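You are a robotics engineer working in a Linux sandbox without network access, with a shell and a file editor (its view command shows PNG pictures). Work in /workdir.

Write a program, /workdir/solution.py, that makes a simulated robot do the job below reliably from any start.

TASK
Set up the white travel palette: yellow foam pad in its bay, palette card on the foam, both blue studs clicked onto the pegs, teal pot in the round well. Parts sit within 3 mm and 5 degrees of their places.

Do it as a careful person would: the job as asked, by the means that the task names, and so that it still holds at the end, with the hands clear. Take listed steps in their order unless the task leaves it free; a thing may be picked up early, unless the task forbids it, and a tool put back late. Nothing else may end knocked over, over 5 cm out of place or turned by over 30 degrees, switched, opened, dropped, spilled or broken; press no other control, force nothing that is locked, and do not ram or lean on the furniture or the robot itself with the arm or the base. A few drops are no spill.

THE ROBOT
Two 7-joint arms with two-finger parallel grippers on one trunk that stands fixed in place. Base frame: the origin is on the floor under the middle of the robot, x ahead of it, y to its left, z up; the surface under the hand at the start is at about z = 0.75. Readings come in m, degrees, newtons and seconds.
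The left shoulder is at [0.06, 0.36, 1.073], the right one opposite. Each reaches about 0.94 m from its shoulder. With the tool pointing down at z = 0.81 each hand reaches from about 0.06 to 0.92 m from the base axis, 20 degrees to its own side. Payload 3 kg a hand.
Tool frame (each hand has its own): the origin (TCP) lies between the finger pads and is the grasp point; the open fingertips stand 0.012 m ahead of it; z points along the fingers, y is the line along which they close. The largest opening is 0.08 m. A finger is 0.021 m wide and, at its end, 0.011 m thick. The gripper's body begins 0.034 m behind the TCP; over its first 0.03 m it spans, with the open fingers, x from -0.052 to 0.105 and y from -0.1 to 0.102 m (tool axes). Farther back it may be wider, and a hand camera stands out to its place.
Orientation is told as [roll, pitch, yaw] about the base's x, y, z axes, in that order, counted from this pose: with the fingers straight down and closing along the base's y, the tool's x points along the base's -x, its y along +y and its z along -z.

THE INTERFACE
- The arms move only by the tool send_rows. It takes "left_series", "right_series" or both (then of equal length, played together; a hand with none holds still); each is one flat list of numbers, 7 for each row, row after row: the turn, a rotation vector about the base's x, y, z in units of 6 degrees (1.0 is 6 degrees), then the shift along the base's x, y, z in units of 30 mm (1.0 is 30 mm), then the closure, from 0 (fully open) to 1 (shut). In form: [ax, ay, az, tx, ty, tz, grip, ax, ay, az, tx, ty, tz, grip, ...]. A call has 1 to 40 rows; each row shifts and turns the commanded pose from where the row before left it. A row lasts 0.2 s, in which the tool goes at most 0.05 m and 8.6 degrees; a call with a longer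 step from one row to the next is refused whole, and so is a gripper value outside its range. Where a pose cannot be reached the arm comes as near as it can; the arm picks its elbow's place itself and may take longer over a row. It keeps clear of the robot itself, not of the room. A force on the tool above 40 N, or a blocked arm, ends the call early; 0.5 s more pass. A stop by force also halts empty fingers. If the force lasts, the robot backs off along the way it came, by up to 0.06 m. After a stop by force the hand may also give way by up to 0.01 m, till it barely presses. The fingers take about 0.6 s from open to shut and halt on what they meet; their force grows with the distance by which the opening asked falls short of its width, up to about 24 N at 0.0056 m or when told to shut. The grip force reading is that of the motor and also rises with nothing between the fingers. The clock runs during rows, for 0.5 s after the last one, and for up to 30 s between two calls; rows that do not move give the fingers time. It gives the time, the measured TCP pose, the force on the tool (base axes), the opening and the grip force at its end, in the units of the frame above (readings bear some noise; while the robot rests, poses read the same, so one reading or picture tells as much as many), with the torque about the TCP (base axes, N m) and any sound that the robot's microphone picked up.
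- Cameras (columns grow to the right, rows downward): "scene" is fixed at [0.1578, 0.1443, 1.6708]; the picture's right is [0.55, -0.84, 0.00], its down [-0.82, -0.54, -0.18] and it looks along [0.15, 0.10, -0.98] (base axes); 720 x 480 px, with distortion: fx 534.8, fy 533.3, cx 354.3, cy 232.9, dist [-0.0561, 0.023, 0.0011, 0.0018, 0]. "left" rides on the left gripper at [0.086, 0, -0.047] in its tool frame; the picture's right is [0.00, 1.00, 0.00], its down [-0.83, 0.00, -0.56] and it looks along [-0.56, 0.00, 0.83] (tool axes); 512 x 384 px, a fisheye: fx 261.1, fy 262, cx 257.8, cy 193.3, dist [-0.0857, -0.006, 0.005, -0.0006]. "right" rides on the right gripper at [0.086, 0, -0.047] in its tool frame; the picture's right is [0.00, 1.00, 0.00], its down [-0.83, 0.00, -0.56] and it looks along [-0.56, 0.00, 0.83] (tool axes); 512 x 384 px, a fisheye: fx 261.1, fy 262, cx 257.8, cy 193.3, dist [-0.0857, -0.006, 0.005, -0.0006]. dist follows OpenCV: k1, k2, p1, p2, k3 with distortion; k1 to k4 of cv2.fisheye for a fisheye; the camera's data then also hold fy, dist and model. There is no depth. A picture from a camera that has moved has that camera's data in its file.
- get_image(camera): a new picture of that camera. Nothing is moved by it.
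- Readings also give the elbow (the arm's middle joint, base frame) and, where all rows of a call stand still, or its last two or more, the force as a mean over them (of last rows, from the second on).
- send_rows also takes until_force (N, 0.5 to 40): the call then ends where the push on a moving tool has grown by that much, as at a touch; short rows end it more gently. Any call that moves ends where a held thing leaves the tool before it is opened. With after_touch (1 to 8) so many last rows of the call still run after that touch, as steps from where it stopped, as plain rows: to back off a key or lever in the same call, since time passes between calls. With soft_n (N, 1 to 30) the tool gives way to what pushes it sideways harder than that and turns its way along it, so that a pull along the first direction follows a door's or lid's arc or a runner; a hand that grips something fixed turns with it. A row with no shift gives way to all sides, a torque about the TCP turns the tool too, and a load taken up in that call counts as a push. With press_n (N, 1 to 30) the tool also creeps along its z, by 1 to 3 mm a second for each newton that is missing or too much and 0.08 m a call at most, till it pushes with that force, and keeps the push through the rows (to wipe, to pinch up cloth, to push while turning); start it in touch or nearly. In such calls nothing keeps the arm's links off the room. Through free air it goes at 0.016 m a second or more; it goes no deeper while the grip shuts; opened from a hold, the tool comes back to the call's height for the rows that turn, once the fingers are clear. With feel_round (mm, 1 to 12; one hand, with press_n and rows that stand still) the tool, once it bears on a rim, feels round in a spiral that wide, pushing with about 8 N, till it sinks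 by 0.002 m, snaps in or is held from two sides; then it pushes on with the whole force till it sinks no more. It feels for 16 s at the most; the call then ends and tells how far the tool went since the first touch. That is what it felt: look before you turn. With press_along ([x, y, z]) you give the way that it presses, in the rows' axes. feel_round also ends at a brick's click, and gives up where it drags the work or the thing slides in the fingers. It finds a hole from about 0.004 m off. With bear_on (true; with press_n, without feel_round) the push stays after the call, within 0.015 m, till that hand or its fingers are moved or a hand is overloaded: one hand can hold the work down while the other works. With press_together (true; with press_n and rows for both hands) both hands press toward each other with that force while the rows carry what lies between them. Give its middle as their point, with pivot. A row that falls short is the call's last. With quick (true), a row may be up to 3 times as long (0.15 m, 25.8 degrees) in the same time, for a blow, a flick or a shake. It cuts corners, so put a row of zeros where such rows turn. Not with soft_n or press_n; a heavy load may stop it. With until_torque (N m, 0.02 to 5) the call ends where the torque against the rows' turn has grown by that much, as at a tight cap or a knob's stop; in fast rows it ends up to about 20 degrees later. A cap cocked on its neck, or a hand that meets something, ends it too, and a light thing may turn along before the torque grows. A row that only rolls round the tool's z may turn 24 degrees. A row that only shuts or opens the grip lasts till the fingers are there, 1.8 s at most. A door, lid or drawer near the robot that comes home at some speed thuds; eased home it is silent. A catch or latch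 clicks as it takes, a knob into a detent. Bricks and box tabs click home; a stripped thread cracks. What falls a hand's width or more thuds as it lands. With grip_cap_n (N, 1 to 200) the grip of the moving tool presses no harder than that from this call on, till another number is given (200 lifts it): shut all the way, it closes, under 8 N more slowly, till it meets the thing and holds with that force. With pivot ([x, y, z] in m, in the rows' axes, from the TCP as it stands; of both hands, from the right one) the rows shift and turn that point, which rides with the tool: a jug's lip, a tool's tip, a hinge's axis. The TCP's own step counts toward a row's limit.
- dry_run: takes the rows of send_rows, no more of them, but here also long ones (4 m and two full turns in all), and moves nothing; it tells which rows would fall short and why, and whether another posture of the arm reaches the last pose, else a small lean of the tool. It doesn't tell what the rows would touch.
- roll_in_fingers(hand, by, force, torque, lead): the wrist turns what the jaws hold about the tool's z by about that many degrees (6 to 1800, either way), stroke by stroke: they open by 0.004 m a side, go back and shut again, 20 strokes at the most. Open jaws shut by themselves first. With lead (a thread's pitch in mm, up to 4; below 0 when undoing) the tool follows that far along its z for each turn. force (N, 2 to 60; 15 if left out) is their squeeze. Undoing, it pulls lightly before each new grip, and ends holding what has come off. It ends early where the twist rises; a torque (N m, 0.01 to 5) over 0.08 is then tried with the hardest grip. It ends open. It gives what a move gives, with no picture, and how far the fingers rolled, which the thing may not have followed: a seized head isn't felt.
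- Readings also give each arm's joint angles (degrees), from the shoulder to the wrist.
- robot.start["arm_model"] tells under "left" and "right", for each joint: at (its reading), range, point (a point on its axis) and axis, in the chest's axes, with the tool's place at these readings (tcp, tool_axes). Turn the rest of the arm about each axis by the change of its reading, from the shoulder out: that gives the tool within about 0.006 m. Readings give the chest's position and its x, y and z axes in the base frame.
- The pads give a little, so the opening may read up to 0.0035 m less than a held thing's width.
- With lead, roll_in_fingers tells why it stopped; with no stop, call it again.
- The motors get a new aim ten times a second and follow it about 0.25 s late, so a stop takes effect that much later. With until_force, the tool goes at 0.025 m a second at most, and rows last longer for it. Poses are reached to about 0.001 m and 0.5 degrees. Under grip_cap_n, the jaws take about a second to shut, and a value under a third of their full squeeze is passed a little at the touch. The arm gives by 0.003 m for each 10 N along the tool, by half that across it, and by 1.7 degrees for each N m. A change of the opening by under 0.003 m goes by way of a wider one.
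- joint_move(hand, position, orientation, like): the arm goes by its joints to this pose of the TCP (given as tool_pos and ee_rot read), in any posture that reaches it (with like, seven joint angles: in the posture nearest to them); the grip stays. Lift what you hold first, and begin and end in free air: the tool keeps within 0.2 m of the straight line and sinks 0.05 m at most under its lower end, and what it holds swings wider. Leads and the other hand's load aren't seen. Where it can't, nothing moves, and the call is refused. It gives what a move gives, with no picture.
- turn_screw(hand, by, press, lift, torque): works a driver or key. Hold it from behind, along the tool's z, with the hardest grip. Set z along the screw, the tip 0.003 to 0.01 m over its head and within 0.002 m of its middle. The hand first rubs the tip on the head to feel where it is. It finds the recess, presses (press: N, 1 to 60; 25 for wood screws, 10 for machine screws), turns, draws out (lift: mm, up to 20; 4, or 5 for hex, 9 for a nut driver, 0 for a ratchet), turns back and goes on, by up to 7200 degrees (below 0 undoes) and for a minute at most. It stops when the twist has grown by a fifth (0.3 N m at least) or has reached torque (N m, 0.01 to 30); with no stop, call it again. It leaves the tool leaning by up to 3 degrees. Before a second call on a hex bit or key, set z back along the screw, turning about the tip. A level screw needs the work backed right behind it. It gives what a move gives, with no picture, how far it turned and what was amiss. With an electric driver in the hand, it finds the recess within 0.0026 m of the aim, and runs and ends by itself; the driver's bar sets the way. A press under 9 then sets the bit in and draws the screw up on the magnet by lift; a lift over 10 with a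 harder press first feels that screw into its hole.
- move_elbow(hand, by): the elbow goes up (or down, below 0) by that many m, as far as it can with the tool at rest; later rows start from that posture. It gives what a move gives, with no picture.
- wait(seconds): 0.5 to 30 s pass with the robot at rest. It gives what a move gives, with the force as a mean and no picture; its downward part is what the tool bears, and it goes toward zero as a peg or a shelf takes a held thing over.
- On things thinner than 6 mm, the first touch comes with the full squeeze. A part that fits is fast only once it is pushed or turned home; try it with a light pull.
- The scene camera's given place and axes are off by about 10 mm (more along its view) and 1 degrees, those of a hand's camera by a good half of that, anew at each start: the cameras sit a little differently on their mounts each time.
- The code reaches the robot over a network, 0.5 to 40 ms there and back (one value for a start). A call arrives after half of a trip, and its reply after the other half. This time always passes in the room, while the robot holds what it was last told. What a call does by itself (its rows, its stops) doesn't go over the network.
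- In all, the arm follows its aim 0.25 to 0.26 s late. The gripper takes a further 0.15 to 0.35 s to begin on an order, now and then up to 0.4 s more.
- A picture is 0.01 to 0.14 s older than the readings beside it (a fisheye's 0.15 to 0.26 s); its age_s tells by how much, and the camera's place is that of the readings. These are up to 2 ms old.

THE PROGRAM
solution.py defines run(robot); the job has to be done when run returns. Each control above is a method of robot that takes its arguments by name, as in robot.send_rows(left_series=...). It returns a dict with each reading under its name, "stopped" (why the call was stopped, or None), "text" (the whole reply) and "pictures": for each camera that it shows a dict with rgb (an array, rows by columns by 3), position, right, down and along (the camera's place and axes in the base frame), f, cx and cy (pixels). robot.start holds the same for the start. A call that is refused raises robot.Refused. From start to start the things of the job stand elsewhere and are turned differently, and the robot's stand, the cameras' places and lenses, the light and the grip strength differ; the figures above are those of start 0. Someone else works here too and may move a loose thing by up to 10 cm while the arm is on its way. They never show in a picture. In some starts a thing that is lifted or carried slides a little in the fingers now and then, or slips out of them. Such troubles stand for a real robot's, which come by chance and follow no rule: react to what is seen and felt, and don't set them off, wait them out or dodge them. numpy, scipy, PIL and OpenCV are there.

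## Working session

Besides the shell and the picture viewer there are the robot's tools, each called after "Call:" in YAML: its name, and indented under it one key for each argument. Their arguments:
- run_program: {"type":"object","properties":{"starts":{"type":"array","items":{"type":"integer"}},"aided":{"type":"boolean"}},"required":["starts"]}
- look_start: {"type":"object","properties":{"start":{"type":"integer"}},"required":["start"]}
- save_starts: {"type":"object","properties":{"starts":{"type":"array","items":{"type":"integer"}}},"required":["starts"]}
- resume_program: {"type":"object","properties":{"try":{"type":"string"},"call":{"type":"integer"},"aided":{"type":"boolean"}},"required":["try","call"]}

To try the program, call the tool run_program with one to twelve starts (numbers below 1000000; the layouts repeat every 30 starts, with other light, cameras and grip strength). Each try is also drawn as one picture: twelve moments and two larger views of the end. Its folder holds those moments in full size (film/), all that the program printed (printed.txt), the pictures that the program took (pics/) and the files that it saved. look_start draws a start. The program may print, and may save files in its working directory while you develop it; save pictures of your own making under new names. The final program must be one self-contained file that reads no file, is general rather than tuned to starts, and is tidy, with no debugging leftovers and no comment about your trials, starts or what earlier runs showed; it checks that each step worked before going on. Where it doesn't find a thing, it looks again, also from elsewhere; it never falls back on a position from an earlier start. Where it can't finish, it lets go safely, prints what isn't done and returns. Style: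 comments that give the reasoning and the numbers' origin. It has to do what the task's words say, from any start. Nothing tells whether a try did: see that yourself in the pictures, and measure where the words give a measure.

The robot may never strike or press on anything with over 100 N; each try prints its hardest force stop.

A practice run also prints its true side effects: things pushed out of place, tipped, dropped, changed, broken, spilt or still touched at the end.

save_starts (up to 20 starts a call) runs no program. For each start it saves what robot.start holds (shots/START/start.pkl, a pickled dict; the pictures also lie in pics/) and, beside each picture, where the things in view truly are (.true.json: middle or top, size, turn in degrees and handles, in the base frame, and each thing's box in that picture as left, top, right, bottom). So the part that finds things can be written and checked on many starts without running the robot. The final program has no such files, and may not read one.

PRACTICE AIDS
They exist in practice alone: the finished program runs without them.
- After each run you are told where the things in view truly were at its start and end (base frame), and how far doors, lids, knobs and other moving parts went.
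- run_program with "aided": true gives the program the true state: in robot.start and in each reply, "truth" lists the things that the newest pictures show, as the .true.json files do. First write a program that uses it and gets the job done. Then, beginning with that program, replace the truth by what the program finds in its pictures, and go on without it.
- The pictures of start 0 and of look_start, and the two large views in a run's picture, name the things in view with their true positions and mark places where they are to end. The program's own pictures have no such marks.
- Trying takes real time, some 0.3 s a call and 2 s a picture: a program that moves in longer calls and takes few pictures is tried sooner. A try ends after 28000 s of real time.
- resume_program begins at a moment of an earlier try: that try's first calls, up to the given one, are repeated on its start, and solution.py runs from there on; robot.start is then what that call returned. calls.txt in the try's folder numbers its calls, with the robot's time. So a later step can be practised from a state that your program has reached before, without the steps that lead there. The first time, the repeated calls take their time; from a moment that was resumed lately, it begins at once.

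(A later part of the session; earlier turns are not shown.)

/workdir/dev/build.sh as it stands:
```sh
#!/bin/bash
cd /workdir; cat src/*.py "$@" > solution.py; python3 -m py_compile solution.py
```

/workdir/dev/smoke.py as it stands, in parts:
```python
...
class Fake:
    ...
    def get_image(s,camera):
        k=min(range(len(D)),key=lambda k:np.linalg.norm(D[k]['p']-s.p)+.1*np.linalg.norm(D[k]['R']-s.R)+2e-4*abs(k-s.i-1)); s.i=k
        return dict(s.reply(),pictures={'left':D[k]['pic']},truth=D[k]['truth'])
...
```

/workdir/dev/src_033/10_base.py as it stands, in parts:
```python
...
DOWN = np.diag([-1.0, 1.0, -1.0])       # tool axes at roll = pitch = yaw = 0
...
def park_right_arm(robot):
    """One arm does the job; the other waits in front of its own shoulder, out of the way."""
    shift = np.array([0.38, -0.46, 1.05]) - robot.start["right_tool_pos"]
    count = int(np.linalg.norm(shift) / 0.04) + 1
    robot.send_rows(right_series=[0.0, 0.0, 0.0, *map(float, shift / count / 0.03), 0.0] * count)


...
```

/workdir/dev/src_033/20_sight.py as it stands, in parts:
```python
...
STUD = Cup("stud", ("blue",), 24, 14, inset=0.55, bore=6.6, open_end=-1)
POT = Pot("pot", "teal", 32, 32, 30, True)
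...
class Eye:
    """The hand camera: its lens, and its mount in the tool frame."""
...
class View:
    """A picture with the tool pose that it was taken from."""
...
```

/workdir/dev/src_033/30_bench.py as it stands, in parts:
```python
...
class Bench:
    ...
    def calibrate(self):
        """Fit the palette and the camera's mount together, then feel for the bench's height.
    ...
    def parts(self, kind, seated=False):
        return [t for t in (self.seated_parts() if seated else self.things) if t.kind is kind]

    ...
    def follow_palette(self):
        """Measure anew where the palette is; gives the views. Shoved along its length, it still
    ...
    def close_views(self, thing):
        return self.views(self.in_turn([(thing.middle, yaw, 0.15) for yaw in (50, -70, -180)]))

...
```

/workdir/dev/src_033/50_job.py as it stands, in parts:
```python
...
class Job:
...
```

```bash
cd /workdir && sed -n 1330,1690p solution.py
```

```text
    ways = (way(distance * along(yaw)) for distance in distances for yaw in range(0, 360, 15))
    return min(ways, key=lambda w: w[0])[1:]


def awkwardness(tool):
    """A cost for poses near the ends of the elbow's and the last joint's ranges."""
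    reach = stretch(tool.p, tool.R)
    return abs(twist(tool.p, tool.R) + 45) / 400 + ramp(reach, 0.69, 0.706) + 3 * ramp(reach, 0.24, SWUNG)


# ---------------------------------------------------------------- the job

SQUEEZE = {FOAM: 12, CARD: 10, STUD: 200, POT: 18}      # N; the stud must stand the push onto its peg
# How far a part may have slid or turned in the fingers, as a freedom for the fit.
# One picture cannot tell a small part's shift from its distance, and it is its weight that makes it slide.
IN_HAND = {FOAM: (8, 1, 3, 4, 6, 1), CARD: (8, 1, 3, 4, 6, 1), STUD: (0, 0, 5, 0, 0, 0), POT: (0, 0, 5, 0, 0, 0)}
# How far the fingertips may reach below a part's underside (mm) when it is seated. They stay on
# the rim: a sheet falls the rest of the way, and lands true only from close above.
OVERHANG = {FOAM: 3, CARD: 3, STUD: -0.5, POT: -10}


class Job:
    def __init__(self, robot):
        self.arm = Arm(robot)
        self.eye = Eye(robot, self.arm)
        self.bench = Bench(self.arm, self.eye)
        self.failed = []                # tool poses of grips that came to nothing
        self.doubted = np.zeros(3)      # where the palette was when it last seemed to have moved

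    @property
    def tool(self):
        return Thing(None, self.arm.p, self.arm.R)

    def missing(self):
        return [name for name in SEATS if name not in self.bench.seated]

    def loose_parts(self):
        """Those known that would do for the next step, the nearest first."""
        return sorted(self.bench.parts(SEATS[self.missing()[0]][0]), key=lambda t: radius(t.p))

    def work(self):
        """Always do the first step that the palette shows to be open, so whatever goes wrong
        on the way is met by looking again."""
        self.bench.calibrate()
        for _ in range(30):
            try:
                self.advance(self.missing()[0])
            except Lost:
                self.let_go()
                self.search()
            if not self.missing():
                return
        raise Stuck("the parts do not stay in their places")

    def search(self):
        """Look at everything anew; while the next part does not show, also from other places."""
        for ahead in (0.1, 0.2, 0.0):
            close = self.bench.inspect()
            self.bench.survey(self.bench.overview(ahead), close)
            if not self.missing() or self.loose_parts():
                return
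        raise Stuck("the next part is not to be found")

    def advance(self, name):
        """Pick up the part for that seat and put it there, or down again for a better grip."""
        if not self.loose_parts():
            raise Lost
        thing = self.bench.close_up(self.loose_parts()[0])
        grip = choose_grip(self.bench, thing, self.failed)
        misses = sum(np.linalg.norm(f.p - thing.p) < 0.07 for f in self.failed)
        # A card that leans across its width is caught only one time in five.
        patience = 0 if thing.kind is CARD and abs(thing.R[2, 1]) > np.sin(np.radians(10)) else 3
        if not thing.kind.is_round and (grip is None or misses > patience):
            self.failed.clear()
            self.shift(thing)
            raise Lost
        if grip is None:
            raise Stuck(f"there is no way to grip the {thing.kind.name}")
        self.pick(thing, *grip)
        if not self.ready_to_seat() or (thing.kind.is_round and thing.tilt > 12):
            self.set_down()
        elif self.place(name):
            self.bench.inspect()
        else:
            self.set_down()
            raise Lost

    def pick(self, thing, grip, opening):
        """Pinch the thing and lift it."""
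        arm, kind = self.arm, thing.kind
        tried = any(np.linalg.norm(f.p - grip.p) < 0.02 for f in self.failed)
        self.failed.append(grip)
        arm.jaws(opening)
        if not arm.travel(*held_off(grip.at(-0.025 * UP), grip.R, min(stretch(grip.p, grip.R), BENT))):
            raise Lost
        # It may have been moved while the arm was on its way. This one picture can err, so it
        # does not speak twice against the same place.
        freedom = 4, 4, 0, 0, 0, 0 if kind.is_round else 3
        again = fit(thing, [self.eye.look()], freedom, (10, 6, 3, 3), self.bench.screens(thing))
        plain = thing.tilt < 25 and (kind is not CARD or self.bench.palette.top(thing.p) < 0)
        if plain and not tried and (again.match < 0.4 or np.linalg.norm(again.p - thing.p) > 4 * MM):
            raise Lost
        self.pinch(thing, grip, opening)
        arm.held = thing.inside(self.tool)
        middle = arm.held.middle * [1, 0, 1]                # the fingers centre it
        if kind.is_round:                                   # and square it
            arm.held.R = turn([0, -1, 0], pitch_of(arm.held.R[:, 2])) @ DOWN
        arm.held.p += middle - arm.held.middle
        self.bench.things.remove(thing)
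        self.check_hold()
        arm.rise(0.018, step=0.008)
        self.measure(self.look(), IN_HAND[kind])
        self.failed.clear()

    def pinch(self, thing, grip, opening):
        """Close the fingers on the thing. Now and then a tip rides over the card's thin edge,
        so they first go just 4 mm past its width: if they get there, it has not been swept
        aside and they can try again. A leaning card is better swept off its prop."""
        arm, kind = self.arm, thing.kind
        wary = kind is CARD and abs(grip.R[:, 1] @ thing.R[:, 2]) < np.sin(np.radians(6))
        cap = SQUEEZE[kind]
        for _ in range(4):
            self.reach_down(thing, grip, opening)
            caught = not wary or (arm.jaws(kind.width - 4 * MM, grip_cap_n=cap) and arm.width > kind.width - 1.5 * MM)
            if caught and arm.jaws(0, grip_cap_n=cap):
                return
            arm.jaws(opening)
            arm.move(arm.aim_p - 5 * MM * arm.aim_R[:, 2])
        raise Lost

    def reach_down(self, thing, grip, opening):
        """Bring the open fingers down beside the thing, by touch, in case they land on something."""
        arm, kind = self.arm, thing.kind
        near = grip.at(-(BITE[kind][0] + 2.5) * MM * UP)
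        if arm.touch(near - arm.p) or not arm.settle(near, grip.R, 0.8 * MM):
            raise Lost
        # The card is 0.6 mm thin; where it lies on something, the tips have to rest on that too.
        if kind is CARD and self.bench.clearance(grip.at(hand_points(opening, kind.width)), but=thing) < 0.5 * MM:
            arm.touch(grip.at(2.5 * MM * UP) - arm.p, step=1.5 * MM)
        elif not arm.touch(grip.p - arm.p):
            arm.settle(grip.p, grip.R, 0.7 * MM)
        if grip.local(arm.p)[2] < -2.5 * MM:
            raise Lost

    def shift(self, thing):
        """Where a sheet cannot be pinched as it lies, push it off its prop,
        or else press two fingertips on it and draw it into the open."""
        arm = self.arm
        push = thing.tilt > 8 and choose_push(self.bench, thing)
        start, stroke = push or choose_drag(self.bench, thing)
        arm.jaws(0.02)
        if not arm.travel(start.at(-0.025 * UP), start.R):
            return
        if push:
            arm.touch(start.p - arm.p)
            if arm.settle(start.p, start.R):
                arm.touch(stroke, 4)
        elif arm.touch(start.p - arm.p - 0.01 * UP):
            arm.move(arm.aim_p + stroke, step=4 * MM, press_n=3)
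            arm.aim_p = arm.p

    def check_hold(self):
        """The opening reads up to 3.5 mm under a held thing's width, less still if it is held aslant."""
        arm = self.arm
        least = arm.held.kind.width * abs(arm.held.R[1, 1]) - 5 * MM
        if not least < arm.width < arm.held.kind.width + 3 * MM or "left the tool" in str(arm.stopped):
            raise Lost

    def look(self):
        self.check_hold()
        return self.eye.look()

    def measure(self, view, freedom):
        """See how the part sits in the fingers. Where it was gripped is known better than one
        picture tells (0.5 mm and 2 degrees for a sheet, twice that for a small part), so only
        a clear change counts."""
        part, view.load = view.load, None
        slides = (0, 7 * MM, 14 * MM) if part.kind.is_round else (0,)
        guesses = [Thing(part.kind, part.p - slide * UP, part.R) for slide in slides]
        found = max((fit(guess, [view], freedom) for guess in guesses), key=lambda t: t.match)
        if found.match > {CARD: 0.15, POT: 0.3}.get(part.kind, 0.5):
            pinch = part.local(view.tool.p) * [1, 0, 0] + UP * part.kind.height / 2
            shift = part.local(found.at(pinch)) - pinch
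            askew = Rot.from_matrix(part.R.T @ found.R).as_rotvec()
            doubt = 2 if part.kind.is_round else 1
            shift *= abs(shift) > doubt * np.array([0.9, 0.9, 1.2]) * MM
            R = part.R @ Rot.from_rotvec(askew * (abs(askew) > doubt * np.radians(2.5))).as_matrix()
            part = Thing(part.kind, part.at(pinch + shift) - R @ pinch, R)
        self.arm.held, view.load = part.inside(view.tool), part

    def tool_for(self, goal):
        """The tool pose that puts the held part at the goal, but with the closing line level,
        so that neither finger touches down early, and pitched no more than the hand can."""
        held = self.arm.held
        pitch = np.clip(pitch_of(held.R[:, 2]), *PITCH)
        R = upright(bearing((goal.R @ held.R.T)[:, 1]) - 90) @ turn([0, 1, 0], pitch)
        return Thing(None, goal.middle - R @ held.middle, R)

    def underside(self):
        """Points on the held part and under the hand, in the tool frame."""
        kind = self.arm.held.kind
        face = np.vstack([lattice(kind.length, kind.width, 5 * MM), kind.outline[0]])
        face = face[kind.covers(face[:, 0], face[:, 1], MM)]
        part = self.arm.held.at(np.vstack([face, face + UP * kind.height]))
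        return np.vstack([part, hand_points(kind.width, kind.width)])

    def ready_to_seat(self):
        """Whether the part is held square enough, and close enough to the tips."""
        held = self.arm.held
        overhang = -held.local(hand_points(held.kind.width, held.kind.width))[:, 2].min()
        return overhang < OVERHANG[held.kind] * MM and abs(held.R[1, 2]) < np.sin(np.radians(4))

    def best_way(self, goal):
        """Of the turns that leave the goal the same, the one that suits the arm and has room;
        with its cost, which is over 5 if none does."""
        def cost(turned):
            tool = self.tool_for(turned)
            hand = tool.at(hand_points(goal.kind.width + 8 * MM, goal.kind.width))
            hand[:, 2] += max(self.bench.level - hand[:, 2].min(), 0)
            room = self.bench.clearance(hand) if goal.kind.is_round else 1
            swing = abs(yaw_and_lean(tool.p, tool.R)[0] - yaw_and_lean(self.arm.p, self.arm.R)[0])
            return 10 * (not reachable(tool.p, tool.R, 0.2)) + awkwardness(tool) + 6 * ramp(room, MM, -MM) + swing / 600

        yaws = range(0, 360, 15 if goal.kind.is_round else 180)
        ways = [Thing(goal.kind, goal.p, goal.R @ turn(UP, yaw)) for yaw in yaws]
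        return min(((way, cost(way)) for way in ways), key=lambda pair: pair[1])

    def carry(self, tool):
        """Take the part over to above that tool pose: low, and round the things on the bench
        rather than over them, so that it comes to no harm if it slips out."""
        arm, bench, load = self.arm, self.bench, self.underside()

        def heights(via):
            """For each pose on the way, the lowest at which the TCP could pass there."""
            way = [(arm.p, arm.R)] + arm.route(via + [(tool.p, tool.R)], 0.015)
            return -bench.clearance(np.array([p * FLAT + load @ R.T for p, R in way]), margin=8 * MM)

        floor = bench.level - (load @ tool.R.T)[:, 2].min()
        direct = arm.path(tool.p, tool.R, 0.015)
        aside = unit(np.cross(UP, tool.p - arm.p))
        detours = [(p + shift * aside, R)
                   for p, R in direct[2:-2:len(direct) // 4 + 1] for shift in np.arange(-0.12, 0.13, 0.04)]
        vias = [[]] + [[(p, R)] for p, R in detours if reachable(p, R, 0.24, 0.69) and bench.amid(p)]
        via = min(vias, key=lambda via: np.sum(1 + ((heights(via) - floor) / 0.01) ** 2))
        # The pot is the tallest loose thing, and someone may have put it in the way.
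        least = floor + (STUD if arm.held.kind is POT else POT).height + 6 * MM
        height = max(heights(via).max() + 9 * MM, least, tool.p[2] + 0.012)
        arm.travel(tool.p * FLAT + height * UP, tool.R, height, 0.03, via)
        self.check_hold()

    def set_down(self):
        """Lay the part on a bare place of the bench, or failing that, on what is under it.
        A round part that is put down aslant tips onto its nearest face."""
        arm, bench = self.arm, self.bench
        spots = (spot for spot, cost in map(self.best_way, bench.free_spots(arm.held.kind)) if cost < 5)
        for spot in islice(spots, 2):
            self.carry(self.tool_for(spot))
            self.measure(self.look(), IN_HAND[spot.kind])
            if self.lower() < 4 * MM:
                break
            bench.bare &= spot.top(GRID, 0.02) < 0          # something may have been put there
        else:
            self.lower()
        self.check_hold()
        bench.things.append(arm.held.carried_by(self.tool))
        self.let_go()

    def lower(self):
        """Lower the part till it touches; gives how far above the bench that was."""
        def gap():
            return self.tool.at(self.underside())[:, 2].min() - self.bench.level

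        self.arm.touch(-(gap() + 4 * MM) * UP, step=1.2 * MM)
        return gap()

    def hover(self, seat):
        """Bring the held part over its seat and see whether it has slid; False if the palette
        seems to have been moved. If it was doubted before at this very place, it has not."""
        kind, palette = seat.kind, self.bench.palette
        # The card stops short, so that its end shows against the foam rather than the white rim.
        self.carry(self.tool_for(seat).moved([-8 * MM * (kind is CARD), 0, 0, 0, 0, 0]))
        view = self.look()
        self.measure(view, (8, 0, 0, 0, 0, 0) if kind is CARD else IN_HAND[kind])
        if self.bench.palette_stays(view) or np.linalg.norm(palette.p - self.doubted) < 3 * MM:
            return True
        self.doubted = palette.p
        return False

    def place(self, name):
        """Put the held part in its place in the palette and let go; False if it is still held."""
        seat, _ = self.best_way(self.bench.seat(name))
        if not self.hover(seat):
            return False
        # A stud finds its peg from about 1 mm off, and most doubt lies along the tool's x.
        # The first miss may also come from a part that has slid, which the next picture shows.
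        for offset in ((0, 0), (0, 0), (1, 0), (-1, 0), (0, 1), (0, -1), (2, 0), (-2, 0)):
            tool = self.tool_for(seat)
            tool.p += 1.4 * MM * (tool.R[:, :2] @ offset) * FLAT
            if self.push_in(tool) if seat.kind.is_round else self.lay_in(tool):
                self.bench.things.append(self.arm.held.carried_by(self.tool))
                self.let_go()
                return True
            self.arm.rise(6 * MM)
            self.measure(self.look(), IN_HAND[seat.kind])
        return False

    def lay_in(self, tool):
        """The bay is only 2.4 mm wider than the foam, and the arm wanders by 1 mm on its way down,
        so the last correction comes at the very place of letting go."""
        tips = tool.at(hand_points(self.arm.held.kind.width, self.arm.held.kind.width))[:, 2].min()
        rim = self.bench.palette.at(UP * PALETTE.height)[2]
        goal = tool.p + max(rim + 1.2 * MM - tips, MM) * UP
        self.arm.touch(goal + 4 * MM * UP - self.arm.p)
        self.arm.settle(goal + 4 * MM * UP, tool.R, 0.8 * MM)
        self.arm.touch(goal - self.arm.p)
        self.arm.settle(goal, tool.R, 0.4 * MM)
        self.check_hold()
        return True

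    def push_in(self, tool):
        """Line a round part up over its peg or well and lower it; True if it went home.
        One that stands on the peg's top or the well's rim is 8 mm too high."""
        arm, kind = self.arm, self.arm.held.kind
        above = tool.p + 10.5 * MM * UP
        arm.touch(above - arm.p)
        arm.settle(above, tool.R, 0.4 * MM)
        self.check_hold()
        # The stud snaps home at 4 N and slides in the fingers at 21 N.
        arm.touch((tool.p[2] - 7 * MM - arm.p[2]) * UP, 3 if kind is POT else 8, step=1.5 * MM)
        self.check_hold()
        return "snap" in arm.heard or arm.p[2] < tool.p[2] + 4.5 * MM

    def let_go(self):
        """Open a little, so as not to sweep anything aside, draw back, and open fully."""
        arm = self.arm
        if arm.held:
            arm.jaws(arm.held.kind.width + 8 * MM)
            arm.held = None
        least = stretch(arm.aim_p, arm.aim_R) - 3 * MM
        arm.move(*held_off(arm.aim_p - 0.03 * arm.aim_R[:, 2], arm.aim_R, least), step=0.012)
        arm.closure = 0.0
        arm.move(*held_off(arm.aim_p * FLAT + max(arm.aim_p[2], CRUISE) * UP, arm.aim_R, BENT))


def run(robot):
    park_right_arm(robot)
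    job = Job(robot)
    try:
        job.work()
    except Exception as trouble:        # whatever the cause, nothing may be left in the fingers
        print(f"Not done: {', '.join(job.missing())}. Reason: {trouble!r}")
        if job.arm.held:
            job.lower()
        job.let_go()
    job.arm.rise(0.12)                  # the hand ends well clear of the work
```

```bash
cd /workdir; cat dev/log.py; cat dev/lg.sh; cat dev/pics.py; ls runs/034_start1032; sed -n 1,30p runs/034_start1032/calls.txt
```

```text
# ======== dev logging ========
import pickle as _pk, time as _tm, traceback as _tb
np.set_printoptions(suppress=True,linewidth=200,precision=2)
_L=open('log.txt','w'); _S=dict(views=[],truth=[],t=0,depth=0,tag='')
def _log(*a): print(f"[{_S['t']:6.1f}]"+"  "*_S['depth'],*a,file=_L,flush=True)
_NM={'palette':'travel palette','foam pad':'yellow foam pad','card':'palette card','stud':'blue press stud','pot':'teal water pot','pad rest':'pad rest','lid':'palette lid','cutting mat':'work mat'}
def _d(t):
    if t is None or isinstance(t,(bool,np.bool_,str)): return str(t)
    if isinstance(t,(tuple,list)): return '('+', '.join(_d(a) for a in t)+')'
    if isinstance(t,Kind): return t.name
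    if not isinstance(t,Thing):
        try: return str(np.round(t*1000,1)) if np.ndim(t)<2 else ''
        except Exception: return '?'
    if t.kind is None: return f"tool{(t.p*1000).round(1)} yaw {yaw_and_lean(t.p,t.R)[0]:.0f} lean {slope(t.R[:,2]):.1f} st {stretch(t.p,t.R):.3f}"
    s=f"{t.kind.name}{(t.p*1000).round(1)} y{bearing(t.R[:,0]):.1f} p{np.degrees(np.arcsin(t.R[2,0])):.1f} r{np.degrees(np.arcsin(t.R[2,1])):.1f}{' FLIPPED' if t.tilt>90 else ''} m{t.match:.2f}"
    c=[a for a in _S['truth'] if a['name']==_NM.get(t.kind.name)]
    if c:
        a=min(c,key=lambda a:np.linalg.norm(t.middle-a['centre'])); s+=f" ERR{((t.middle-a['centre'])*1000).round(1)} {0 if t.kind.is_round else wrap(bearing(t.R[:,0])-a['yaw'],90):.1f}"
    return s
def _wrap(cls,name,after=None,quiet=False):
    f=getattr(cls,name) if cls else globals()[name]
    def g(*a,**k):
        if not quiet: _log(name,*[_d(x) for x in a if not isinstance(x,(Job,Bench,Arm,list,View))])
        _S['depth']+=1; old=_S['tag']; _S['tag']=name
        try: r=f(*a,**k)
        except Exception as e:
            if not hasattr(e,'told'): e.told=1; _log('!!',type(e).__name__,'in',name,e)
            raise
        finally: _S['depth']-=1; _S['tag']=old
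        if after: after(r,*a)
        elif r is not None: _log(name,'->',_d(r))
        return r
    if cls: setattr(cls,name,g)
    else: globals()[name]=g
_read=Arm.read
def _rd(self,reply):
    _read(self,reply); self.force=np.array(reply["left_force"]); _S['t']=reply.get('time_s',0)
    if 'out of reach' in reply['text']: _log('SHORT',[l for l in reply['text'].split('\n') if 'out of reach' in l][0][60:170],(self.p*1000).round(1),'st',round(stretch(self.p,self.R),3),reply['left_joint angles'])
    if reply['stopped'] or reply.get('heard'): _log('*',str(reply['stopped'])[:70],reply.get('heard',''),(self.p*1000).round(1),reply["left_force"],'w',round(self.width*1000,1))
Arm.read=_rd
def _look(self):
    r=self.robot.get_image(camera='left'); v=View(self,r['pictures']['left']['rgb']); _S['truth']=r.get('truth',[])
    _S['views'].append(dict(tag=_S['tag'],pic=r['pictures']['left'],p=self.arm.p,R=self.arm.R,width=self.arm.width,held=self.arm.held and (self.arm.held.kind.name,self.arm.held.p,self.arm.held.R),truth=_S['truth'],mount=(self.mount.p,self.mount.R),cast=self.cast))
    if _S['tag']!='views': _log('picture',len(_S['views'])-1)
    return v
Eye.look=_look
_fit=fit
def fit(*a,**k):
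    r=_fit(*a,**k)
    if _S['tag'] in ('inspect','pick','place','measure','calibrate','orient_palette','drag') and (r.match>.15 or _S['tag']!='inspect'): _log('fit',_d(r))
    return r
_wrap(Bench,'views',lambda r,*a:_log('pictures',len(_S['views'])-len(r),'..',len(_S['views'])-1),True)
_wrap(Bench,'calibrate',lambda r,b:_log('level',round(b.level*1000,2),'mount',b.eye.mount.p*1000,'cast',b.eye.cast))
_wrap(Bench,'survey',lambda r,b,*a:[_log('  ',_d(t)) for t in b.things])
_wrap(Bench,'inspect',lambda r,b:_log('seated',[k[:14] for k in b.seated]))
for n in ('find_bleached_foam','find_palette','close_up','orient_palette','feel','palette_stays'): _wrap(Bench,n)
_wrap(Job,'measure',lambda r,j,*a:_log('held',(j.arm.held.p*1000).round(1),np.degrees(np.arcsin(j.arm.held.R[:2,2])).round(1),'w',round(j.arm.width*1000,1)),True)
_wrap(Arm,'settle',lambda r,a,p,R,*x:_log('settle',r,(a.p*1000).round(1),((a.p-p)*1000).round(1),Rot.from_matrix(a.R@R.T).as_rotvec(degrees=True)),True)
_wrap(Arm,'jaws',lambda r,a,w,*x:_log('jaws',round(w*1000,1),'->',round(a.width*1000,1),'at',(a.p*1000).round(1),a.force),True)
for n in [n for n in vars(Job) if not n.startswith('_') and n not in ('tool','missing','check_hold','look','measure','tool_for','underside','best_way','work','loose_parts')]: _wrap(Job,n)
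_wrap(None,'choose_grip'); _wrap(None,'choose_drag'); _wrap(None,'choose_push')
_re=Arm.reset_elbow
def _relb(s):
    if abs(s.swing)>60: _log('ELBOW',s.swing)
    _re(s)
Arm.reset_elbow=_relb
_trv=Arm.travel
def _travel(s,p,R,height=CRUISE,step=.04,via=()):
    if _S['tag']=='carry': _log('height',round(height*1000),'via',[(q[:2]*1000).round() for q,_ in via])
    return _trv(s,p,R,height,step,via)
Arm.travel=_travel
# checkpoints for resume_program
import os as _os, json as _js
_adv=Job.advance
def _enc(t): return None if t is None else (t.kind.name if t.kind else None,t.p,t.R,t.match)
_K={k.name:k for k in (PALETTE,FOAM,CARD,STUD,POT,REST,LID,MAT)}
def _dec(e): return None if e is None else Thing(_K.get(e[0]),e[1],e[2],e[3])
def _advance(self,name):
    b=self.bench; n=_S['calls']; _S.setdefault('names',[]).append(name)
    if _S['names'].count(name)>_S.get('most',8): raise Stuck('dev guard')
    _log('=== checkpoint call',n)
    return _adv(self,name)
Job.advance=_advance
_S['calls']=0
class _Count:
    def __init__(s,r): s.__dict__['r']=r
    def __getattr__(s,k):
        v=getattr(s.r,k)
        if k in('start','Refused'): return v
        def f(*a,**kw):
            _S['calls']+=1; return v(*a,**kw)
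        return f
_run=run
def run(robot):
    t0=_tm.time(); robot=_Count(robot)
    try: (globals().get('experiment') or _run)(robot)
    except BaseException:
        _tb.print_exc(file=_L); _L.flush(); print(_tb.format_exc()[-300:])
    finally:
        _pk.dump(dict(views=_S['views']),open('data.pkl','wb')); print('pictures',len(_S['views']),'robot s',_S['t'],'real s',round(_tm.time()-t0))
#!/bin/bash
# dev/lg.sh RUN from_t to_t : compact log
awk -v a=${2:-0} -v b=${3:-99999} '{t=substr($0,2,6)+0; if (t>=a && t<=b) print}' /workdir/runs/$1/log.txt | grep -v -E 'ready_to_seat$|locate|^\S+ +\S* +choose_grip [a-z]|close_up [a-z]|pick -> True|let_go$|ready_to_seat -> True|  pick [a-z]|free_spot [a-z]|jaws (6|8|3|2|4)[0-9]\.|inspect$' | sed -E 's/stopped in row [0-9]+ \(left hand\): the force on the tool changed by as muc?h? */touch /; s/ +/ /g; s/\[ /[/g; s/ p-?0\.0 r-?0\.0//' | cut -c1-170
# views from the pics/ folder of any run (no log needed)
exec(open('/workdir/dev/off.py').read())
import json,os
from PIL import Image
def loadpics(run):
    d=f'/workdir/runs/{run}/pics/'; V={}
    def pic(f):
        j=json.load(open(f[:-4]+'.json')); j={k:(np.array(v) if isinstance(v,list) else v) for k,v in j.items()}; j['rgb']=np.array(Image.open(f).convert('RGB')); return j
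    fs=sorted(glob.glob(d+'*_left.png'),key=lambda f:int(os.path.basename(f).split('_')[0]))
    axes=lambda j:Rot.from_matrix(np.array([j[k] for k in('right','down','along')]).T).as_matrix()
    p0=pic(fs[0]); R0=axes(p0)@Rot.from_matrix(EYE_AXES).as_matrix().T
    arm=types.SimpleNamespace(p=p0['position']-R0@EYE,R=R0,width=.08,held=None,popped=False)
    eye=Eye(types.SimpleNamespace(start={'pictures':{'left':p0}}),arm); m=eye.mount
    for f in fs[1:]:
        j=pic(f); arm.R=axes(j)@m.R.T; arm.p=j['position']-arm.R@m.p
        V[int(os.path.basename(f).split('_')[0])]=View(eye,j['rgb'])
    return arm,eye,V
def calibrated_bench(run,pal,skip=1):
    arm,eye,V=loadpics(run); ks=sorted(V); close=[V[k] for k in ks[skip:skip+4]]; wide=[V[k] for k in ks[skip+4:skip+10]]
    b=Bench(arm,eye); g=Thing(PALETTE,[pal[0],pal[1],.75],turn(UP,pal[2]))
    b.palette=fit(g,close,ON_BENCH,(24,24,12,6,3),mount_freedom=MOUNT); b.palette=fit(b.palette,close+wide,ON_BENCH,(6,3,3),mount_freedom=MOUNT)
    eye.balance(close+wide,b.palette.at(oblong(.26,.13,40)[0]))
    for v in V.values(): v.layers={}; v.grids={}
    return b,V,close,wide
def ds(t): return f"{t.kind.name}{(t.p*1000).round(1)} y{bearing(t.R[:,0]):.1f} p{np.degrees(np.arcsin(t.R[2,0])):.1f} r{np.degrees(np.arcsin(t.R[2,1])):.1f} m{t.match:.2f}"
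calls.txt
film
film.png
pics
printed.txt
solution.py
1 3.2 s send_rows
2 5.5 s send_rows
3 5.5 s get_image
4 9.0 s send_rows
5 9.0 s get_image
6 13.5 s send_rows
7 13.5 s get_image
8 18.2 s send_rows
9 18.2 s get_image
10 21.5 s send_rows
11 21.5 s get_image
12 24.8 s send_rows
13 24.8 s get_image
14 28.4 s send_rows
15 28.4 s get_image
16 31.9 s send_rows
17 31.9 s get_image
18 34.2 s send_rows
19 34.2 s get_image
20 36.6 s send_rows
21 36.6 s get_image
22 41.7 s send_rows
23 41.7 s get_image
24 43.8 s send_rows
25 43.9 s get_image
26 46.0 s send_rows
27 46.0 s get_image
28 59.0 s send_rows
29 61.5 s send_rows
30 69.4 s send_rows
```

```bash
cd /workdir && cat dev/h8.py; cat dev/ed.py; cat dev/judge.py; df -h /workdir | tail -1; nproc
```

```text
exec(open('/workdir/dev/pics.py').read())
from scipy.optimize import least_squares
run='034_start1032'
b,V,close,wide=calibrated_bench(run,(.641,.167,82),3)
b.seated=list(SEATS)[:4]; eye=b.eye; m=eye.mount; print(ds(b.palette))
K=(415,417,419,429,431,433,437,439,441); views=[V[k] for k in K]
pal=fit(b.palette,views,ON_BENCH,(6,3,3),b.seated_parts()); print(ds(pal))
print([float(round(fit(pal,[v],(.01,)*2+(0,)*4,(3,),b.seated_parts()).match,2)) for v in views])
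sets=[(b.palette,close+wide,[]),(pal,views,b.seated_parts())]
E=[[find_edges(p,v,3,o) for v in vs] for p,vs,o in sets]
f0,c0=eye.focal.copy(),eye.centre.copy(); P0={id(v):(v.tool.p.copy(),v.tool.R.copy()) for v in close+wide+views}
def res(x,use):
    x=x*use; mount=m.moved(x[:6]*np.repeat([MM,np.radians(1)],3)); eye.focal=f0*(1+x[6]/100); eye.centre=c0+x[7:9]; r=[]
    for i,((p,vs,o),es) in enumerate(zip(sets,E)):
        q=p.moved(np.r_[x[9+3*i:11+3*i]*MM,x[15]*MM,np.radians(x[16:18]),np.radians(x[11+3*i])])
        for v,(pts,px,out,_) in zip(vs,es):
            v.tool.R=Rot.from_rotvec(np.r_[x[19:21],x[21]],degrees=True).as_matrix()@P0[id(v)][1]
            r.append(np.sum((v.project(q.at(pts),mount)-px)*out,1)+x[18])
    return r
base=np.zeros(22); base[:6]=1; base[9:15]=1; base[18]=1
for name,idx in (('base',[]),('level',[15]),('focal',[6]),('centre',[7,8]),('tilt',[16,17]),('Rbias',[19,20,21]),('all',[6,7,8,15,16,17,19,20,21])):
    use=base.copy(); use[idx]=1
    s=least_squares(lambda x:np.r_[np.concatenate(res(x,use)),x*.1],np.zeros(22),loss='cauchy',f_scale=.6); r=res(s.x,use)
    print(name,round(s.cost,1),(s.x*use)[[*range(6),*idx,18]].round(2),'\n   ',np.array([np.sqrt(np.mean(np.minimum(a**2,4))) for a in r]).round(1))
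def sub(path,old,new):
    path='/workdir/'+path; s=open(path).read(); assert s.count(old)==1,(path,old[:60],s.count(old)); open(path,'w').write(s.replace(old,new))
def between(path,a,b,new):
    path='/workdir/'+path; s=open(path).read(); i=s.index(a); j=s.index(b,i) if b else len(s); open(path,'w').write(s[:i]+new+s[j:])
# lines: start pal(x y yaw) foam(x y yaw) card(x y yaw) pot(x y) stud(x y) stud(x y), in mm
import sys,numpy as np
for l in sys.stdin:
    if not l.strip(): continue
    n,*v=map(float,l.split()); p=np.array(v[:2]); u=np.array([np.cos(np.radians(v[2])),np.sin(np.radians(v[2]))])
    e=lambda q,s:min(np.linalg.norm(np.array(q)-p-k*u) for k in s); a=lambda y:abs((y-v[2]+90)%180-90)
    print(int(n),'foam %.1f/%d card %.1f/%d pot %.1f studs %.1f %.1f'%(e(v[3:5],[-22.3]),a(v[5]),e(v[6:8],[-22.3]),a(v[8]),e(v[9:11],[78.7]),e(v[11:13],[-86.8,42.2]),e(v[13:15],[-86.8,42.2])))
/dev/vda        252G  6.1G   76G   8% /
2
```

```bash
cd /workdir && cat > dev/x9.py <<'EOF'


# ======== dev: is the arm at rest when the picture is taken? ========
import pickle as _pk
np.set_printoptions(suppress=True,linewidth=200,precision=2)
_D=[]
def _look(self):
    a=self.arm
    r1=self.robot.get_image(camera='left'); w=self.robot.wait(seconds=1.0); r2=self.robot.get_image(camera='left')
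    p2=np.array(w['left_tool_pos']); R2=Rot.from_euler("xyz",w["left_ee_rot"],degrees=True).as_matrix()@DOWN
    _D.append(dict(p=a.p,R=a.R,aim=(a.aim_p,a.aim_R),p2=p2,R2=R2,pic1=r1['pictures']['left'],pic2=r2['pictures']['left'],truth=r2.get('truth'),joints=w['left_joint angles'],r1={k:v for k,v in r1.items() if k!='pictures'}))
    return View(self,r1['pictures']['left']['rgb'])
Eye.look=_look
def run(robot):
    park_right_arm(robot); job=Job(robot)
    try:
        job.bench.calibrate(); job.bench.follow_palette()
        for k in (STUD,POT):
            job.bench.close_views(job.bench.parts(k)[0])
    except Exception as e: print(repr(e))
    _pk.dump(dict(D=_D,start=robot.start),open('twice.pkl','wb'))
    print(len(_D),job.bench.palette.match)
EOF
dev/build.sh dev/x9.py && echo built
```

```text
built
```

Call:
run_program:
  starts: [1032,1033,1029]
  aided: true

```text
start 1032: the program ran to its end; ended at 128 s after 94 calls; force stops 0; side effects: none; picture: runs/035_start1032/film.png
truly, at the start (base frame, m): travel palette middle [0.641, 0.167, 0.761], turned 82.0 degrees; yellow foam pad middle [0.819, 0.229, 0.76], turned 85.0 degrees; palette card middle [0.841, 0.285, 0.761], turned -177.0 degrees; teal water pot middle [0.775, 0.049, 0.765], turned 75.0 degrees; blue press stud middle [0.673, 0.305, 0.757], turned 113.0 degrees; blue press stud middle [0.779, 0.134, 0.757], turned 179.0 degrees; model barrel middle [0.878, -0.012, 0.77], turned -90.0 degrees; model crate middle [0.9, -0.085, 0.767], turned -78.0 degrees; bottle cap middle [0.895, -0.265, 0.808], turned -82.0 degrees; model altar middle [0.915, 0.09, 0.766], turned -118.0 degrees; work mat middle [0.945, 0.01, 0.751], turned -90.0 degrees; model wall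 middle [0.975, 0.012, 0.77], turned -66.0 degrees; light flesh paint bottle middle [0.895, -0.265, 0.784], turned -82.0 degrees; model pillar middle [1.01, -0.075, 0.779], turned -65.0 degrees; model tower middle [1.005, 0.105, 0.788], turned -90.0 degrees; round battlement middle [0.49, 0.628, 0.749], turned 0.0 degrees
truly, at the end (base frame, m): travel palette middle [0.641, 0.167, 0.761], turned 82.0 degrees; yellow foam pad middle [0.819, 0.229, 0.76], turned 85.0 degrees; palette card middle [0.841, 0.285, 0.761], turned -177.0 degrees; teal water pot middle [0.775, 0.049, 0.765], turned 75.0 degrees; blue press stud middle [0.673, 0.305, 0.757], turned 113.0 degrees; blue press stud middle [0.779, 0.134, 0.757], turned 179.0 degrees; model barrel middle [0.878, -0.012, 0.77], turned -90.0 degrees; model altar middle [0.915, 0.09, 0.766], turned -118.0 degrees; work mat middle [0.945, 0.01, 0.751], turned -90.0 degrees; model crate middle [0.9, -0.085, 0.767], turned -78.0 degrees; model wall middle [0.975, 0.012, 0.77], turned -66.0 degrees; model tower middle [1.005, 0.105, 0.788], turned -90.0 degrees; model pillar middle [1.01, -0.075, 0.779], turned -65.0 degrees; pad rest middle [0.7, 0.392, 0.757], turned -90.0 degrees; bottle cap middle [0.895, -0.265, 0.808], turned -82.0 degrees; light flesh paint bottle middle [0.895, -0.265, 0.784], turned -82.0 degrees
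22 0.8775510204081632

start 1033: the program ran to its end; ended at 133 s after 94 calls; force stops 0; side effects: none; picture: runs/035_start1033/film.png
truly, at the start (base frame, m): travel palette middle [0.656, 0.145, 0.761], turned -90.0 degrees; yellow foam pad middle [0.776, 0.279, 0.761], turned -107.0 degrees; palette card middle [0.841, 0.141, 0.759], turned 2.0 degrees; teal water pot middle [0.601, 0.31, 0.765], turned -155.0 degrees; blue press stud middle [0.572, 0.062, 0.757], turned 124.0 degrees; blue press stud middle [0.731, -0.024, 0.757], turned 63.0 degrees; pad rest middle [0.7, 0.342, 0.757], turned -90.0 degrees; model barrel middle [0.878, -0.062, 0.77], turned -90.0 degrees; model crate middle [0.9, -0.135, 0.767], turned -78.0 degrees; round battlement middle [0.49, 0.578, 0.749], turned 0.0 degrees; bottle cap middle [0.895, -0.315, 0.808], turned -82.0 degrees; light flesh paint bottle middle [0.895, -0.315, 0.784], turned -82.0 degrees; blue capped turret middle [0.414, 0.64, 0.761], turned 0.0 degrees; work mat middle [0.945, -0.04, 0.751], turned -90.0 degrees; model altar middle [0.915, 0.04, 0.766], turned -118.0 degrees; short castle wall middle [0.492, 0.678, 0.761], turned 94.0 degrees
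truly, at the end (base frame, m): travel palette middle [0.656, 0.145, 0.761], turned -90.0 degrees; yellow foam pad middle [0.776, 0.279, 0.761], turned -107.0 degrees; palette card middle [0.841, 0.141, 0.759], turned 2.0 degrees; teal water pot middle [0.601, 0.31, 0.765], turned -155.0 degrees; blue press stud middle [0.572, 0.062, 0.757], turned 124.0 degrees; blue press stud middle [0.731, -0.024, 0.757], turned 63.0 degrees; pad rest middle [0.7, 0.342, 0.757], turned -90.0 degrees; round battlement middle [0.49, 0.578, 0.749], turned 0.0 degrees; top desk drawer unit drawer middle [0.748, 0.26, 0.537], slid to 0.0 (shut 0.0, open 0.315); blue capped turret middle [0.414, 0.64, 0.761], turned 0.0 degrees; short castle wall middle [0.492, 0.678, 0.761], turned 94.0 degrees; palette lid middle [0.953, 0.306, 0.756], turned -88.0 degrees; gate pier middle [0.418, 0.71, 0.767], turned 7.0 degrees; model altar middle [0.915, 0.04, 0.766], turned -118.0 degrees
truly, parts that move: third desk drawer unit drawer slides from 0 (shut) to 315 (open) mm: 0 at the start, 0 to 0 on the way, 0 at the end; top desk drawer unit drawer slides from 0 (shut) to 315 (open) mm: 0 at the start, 0 to 0 on the way, 0 at the end
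22 0.918552036199095

start 1029: the program ran to its end; ended at 122 s after 86 calls; force stops 0; side effects: none; picture: runs/035_start1029/film.png
truly, at the start (base frame, m): travel palette middle [0.602, 0.209, 0.761], turned -82.0 degrees; yellow foam pad middle [0.703, 0.486, 0.767], turned 112.0 degrees; palette card middle [0.761, 0.422, 0.763], turned -168.0 degrees; teal water pot middle [0.73, 0.182, 0.765], turned 46.0 degrees; blue press stud middle [0.738, 0.311, 0.757], turned -12.0 degrees; blue press stud middle [0.657, 0.348, 0.757], turned 22.0 degrees; round battlement middle [0.44, 0.678, 0.749], turned 0.0 degrees
truly, at the end (base frame, m): travel palette middle [0.602, 0.209, 0.761], turned -82.0 degrees; yellow foam pad middle [0.703, 0.486, 0.767], turned 112.0 degrees; palette card middle [0.761, 0.422, 0.763], turned -168.0 degrees; teal water pot middle [0.73, 0.182, 0.765], turned 46.0 degrees; blue press stud middle [0.738, 0.311, 0.757], turned -12.0 degrees; blue press stud middle [0.657, 0.348, 0.757], turned 22.0 degrees; model altar middle [0.865, 0.14, 0.766], turned -118.0 degrees; model barrel middle [0.828, 0.038, 0.77], turned -90.0 degrees; work mat middle [0.895, 0.06, 0.751], turned -90.0 degrees; model tower middle [0.955, 0.155, 0.788], turned -90.0 degrees; model wall middle [0.925, 0.062, 0.77], turned -66.0 degrees; model crate middle [0.85, -0.035, 0.767], turned -78.0 degrees; pad rest middle [0.655, 0.451, 0.757], turned -95.0 degrees; palette lid middle [0.902, 0.404, 0.756], turned -94.0 degrees; top desk drawer unit drawer middle [0.698, 0.36, 0.537], slid to 0.0 (shut 0.0, open 0.315); bottle cap middle [0.845, -0.215, 0.808], turned -82.0 degrees
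truly, parts that move: top desk drawer unit drawer slides from 0 (shut) to 315 (open) mm: 0 at the start, 0 to 0 on the way, 0 at the end; second desk drawer unit drawer slides from 0 (shut) to 315 (open) mm: 0 at the start, 0 to 0 on the way, 0 at the end
20 0.9634703196347032
```

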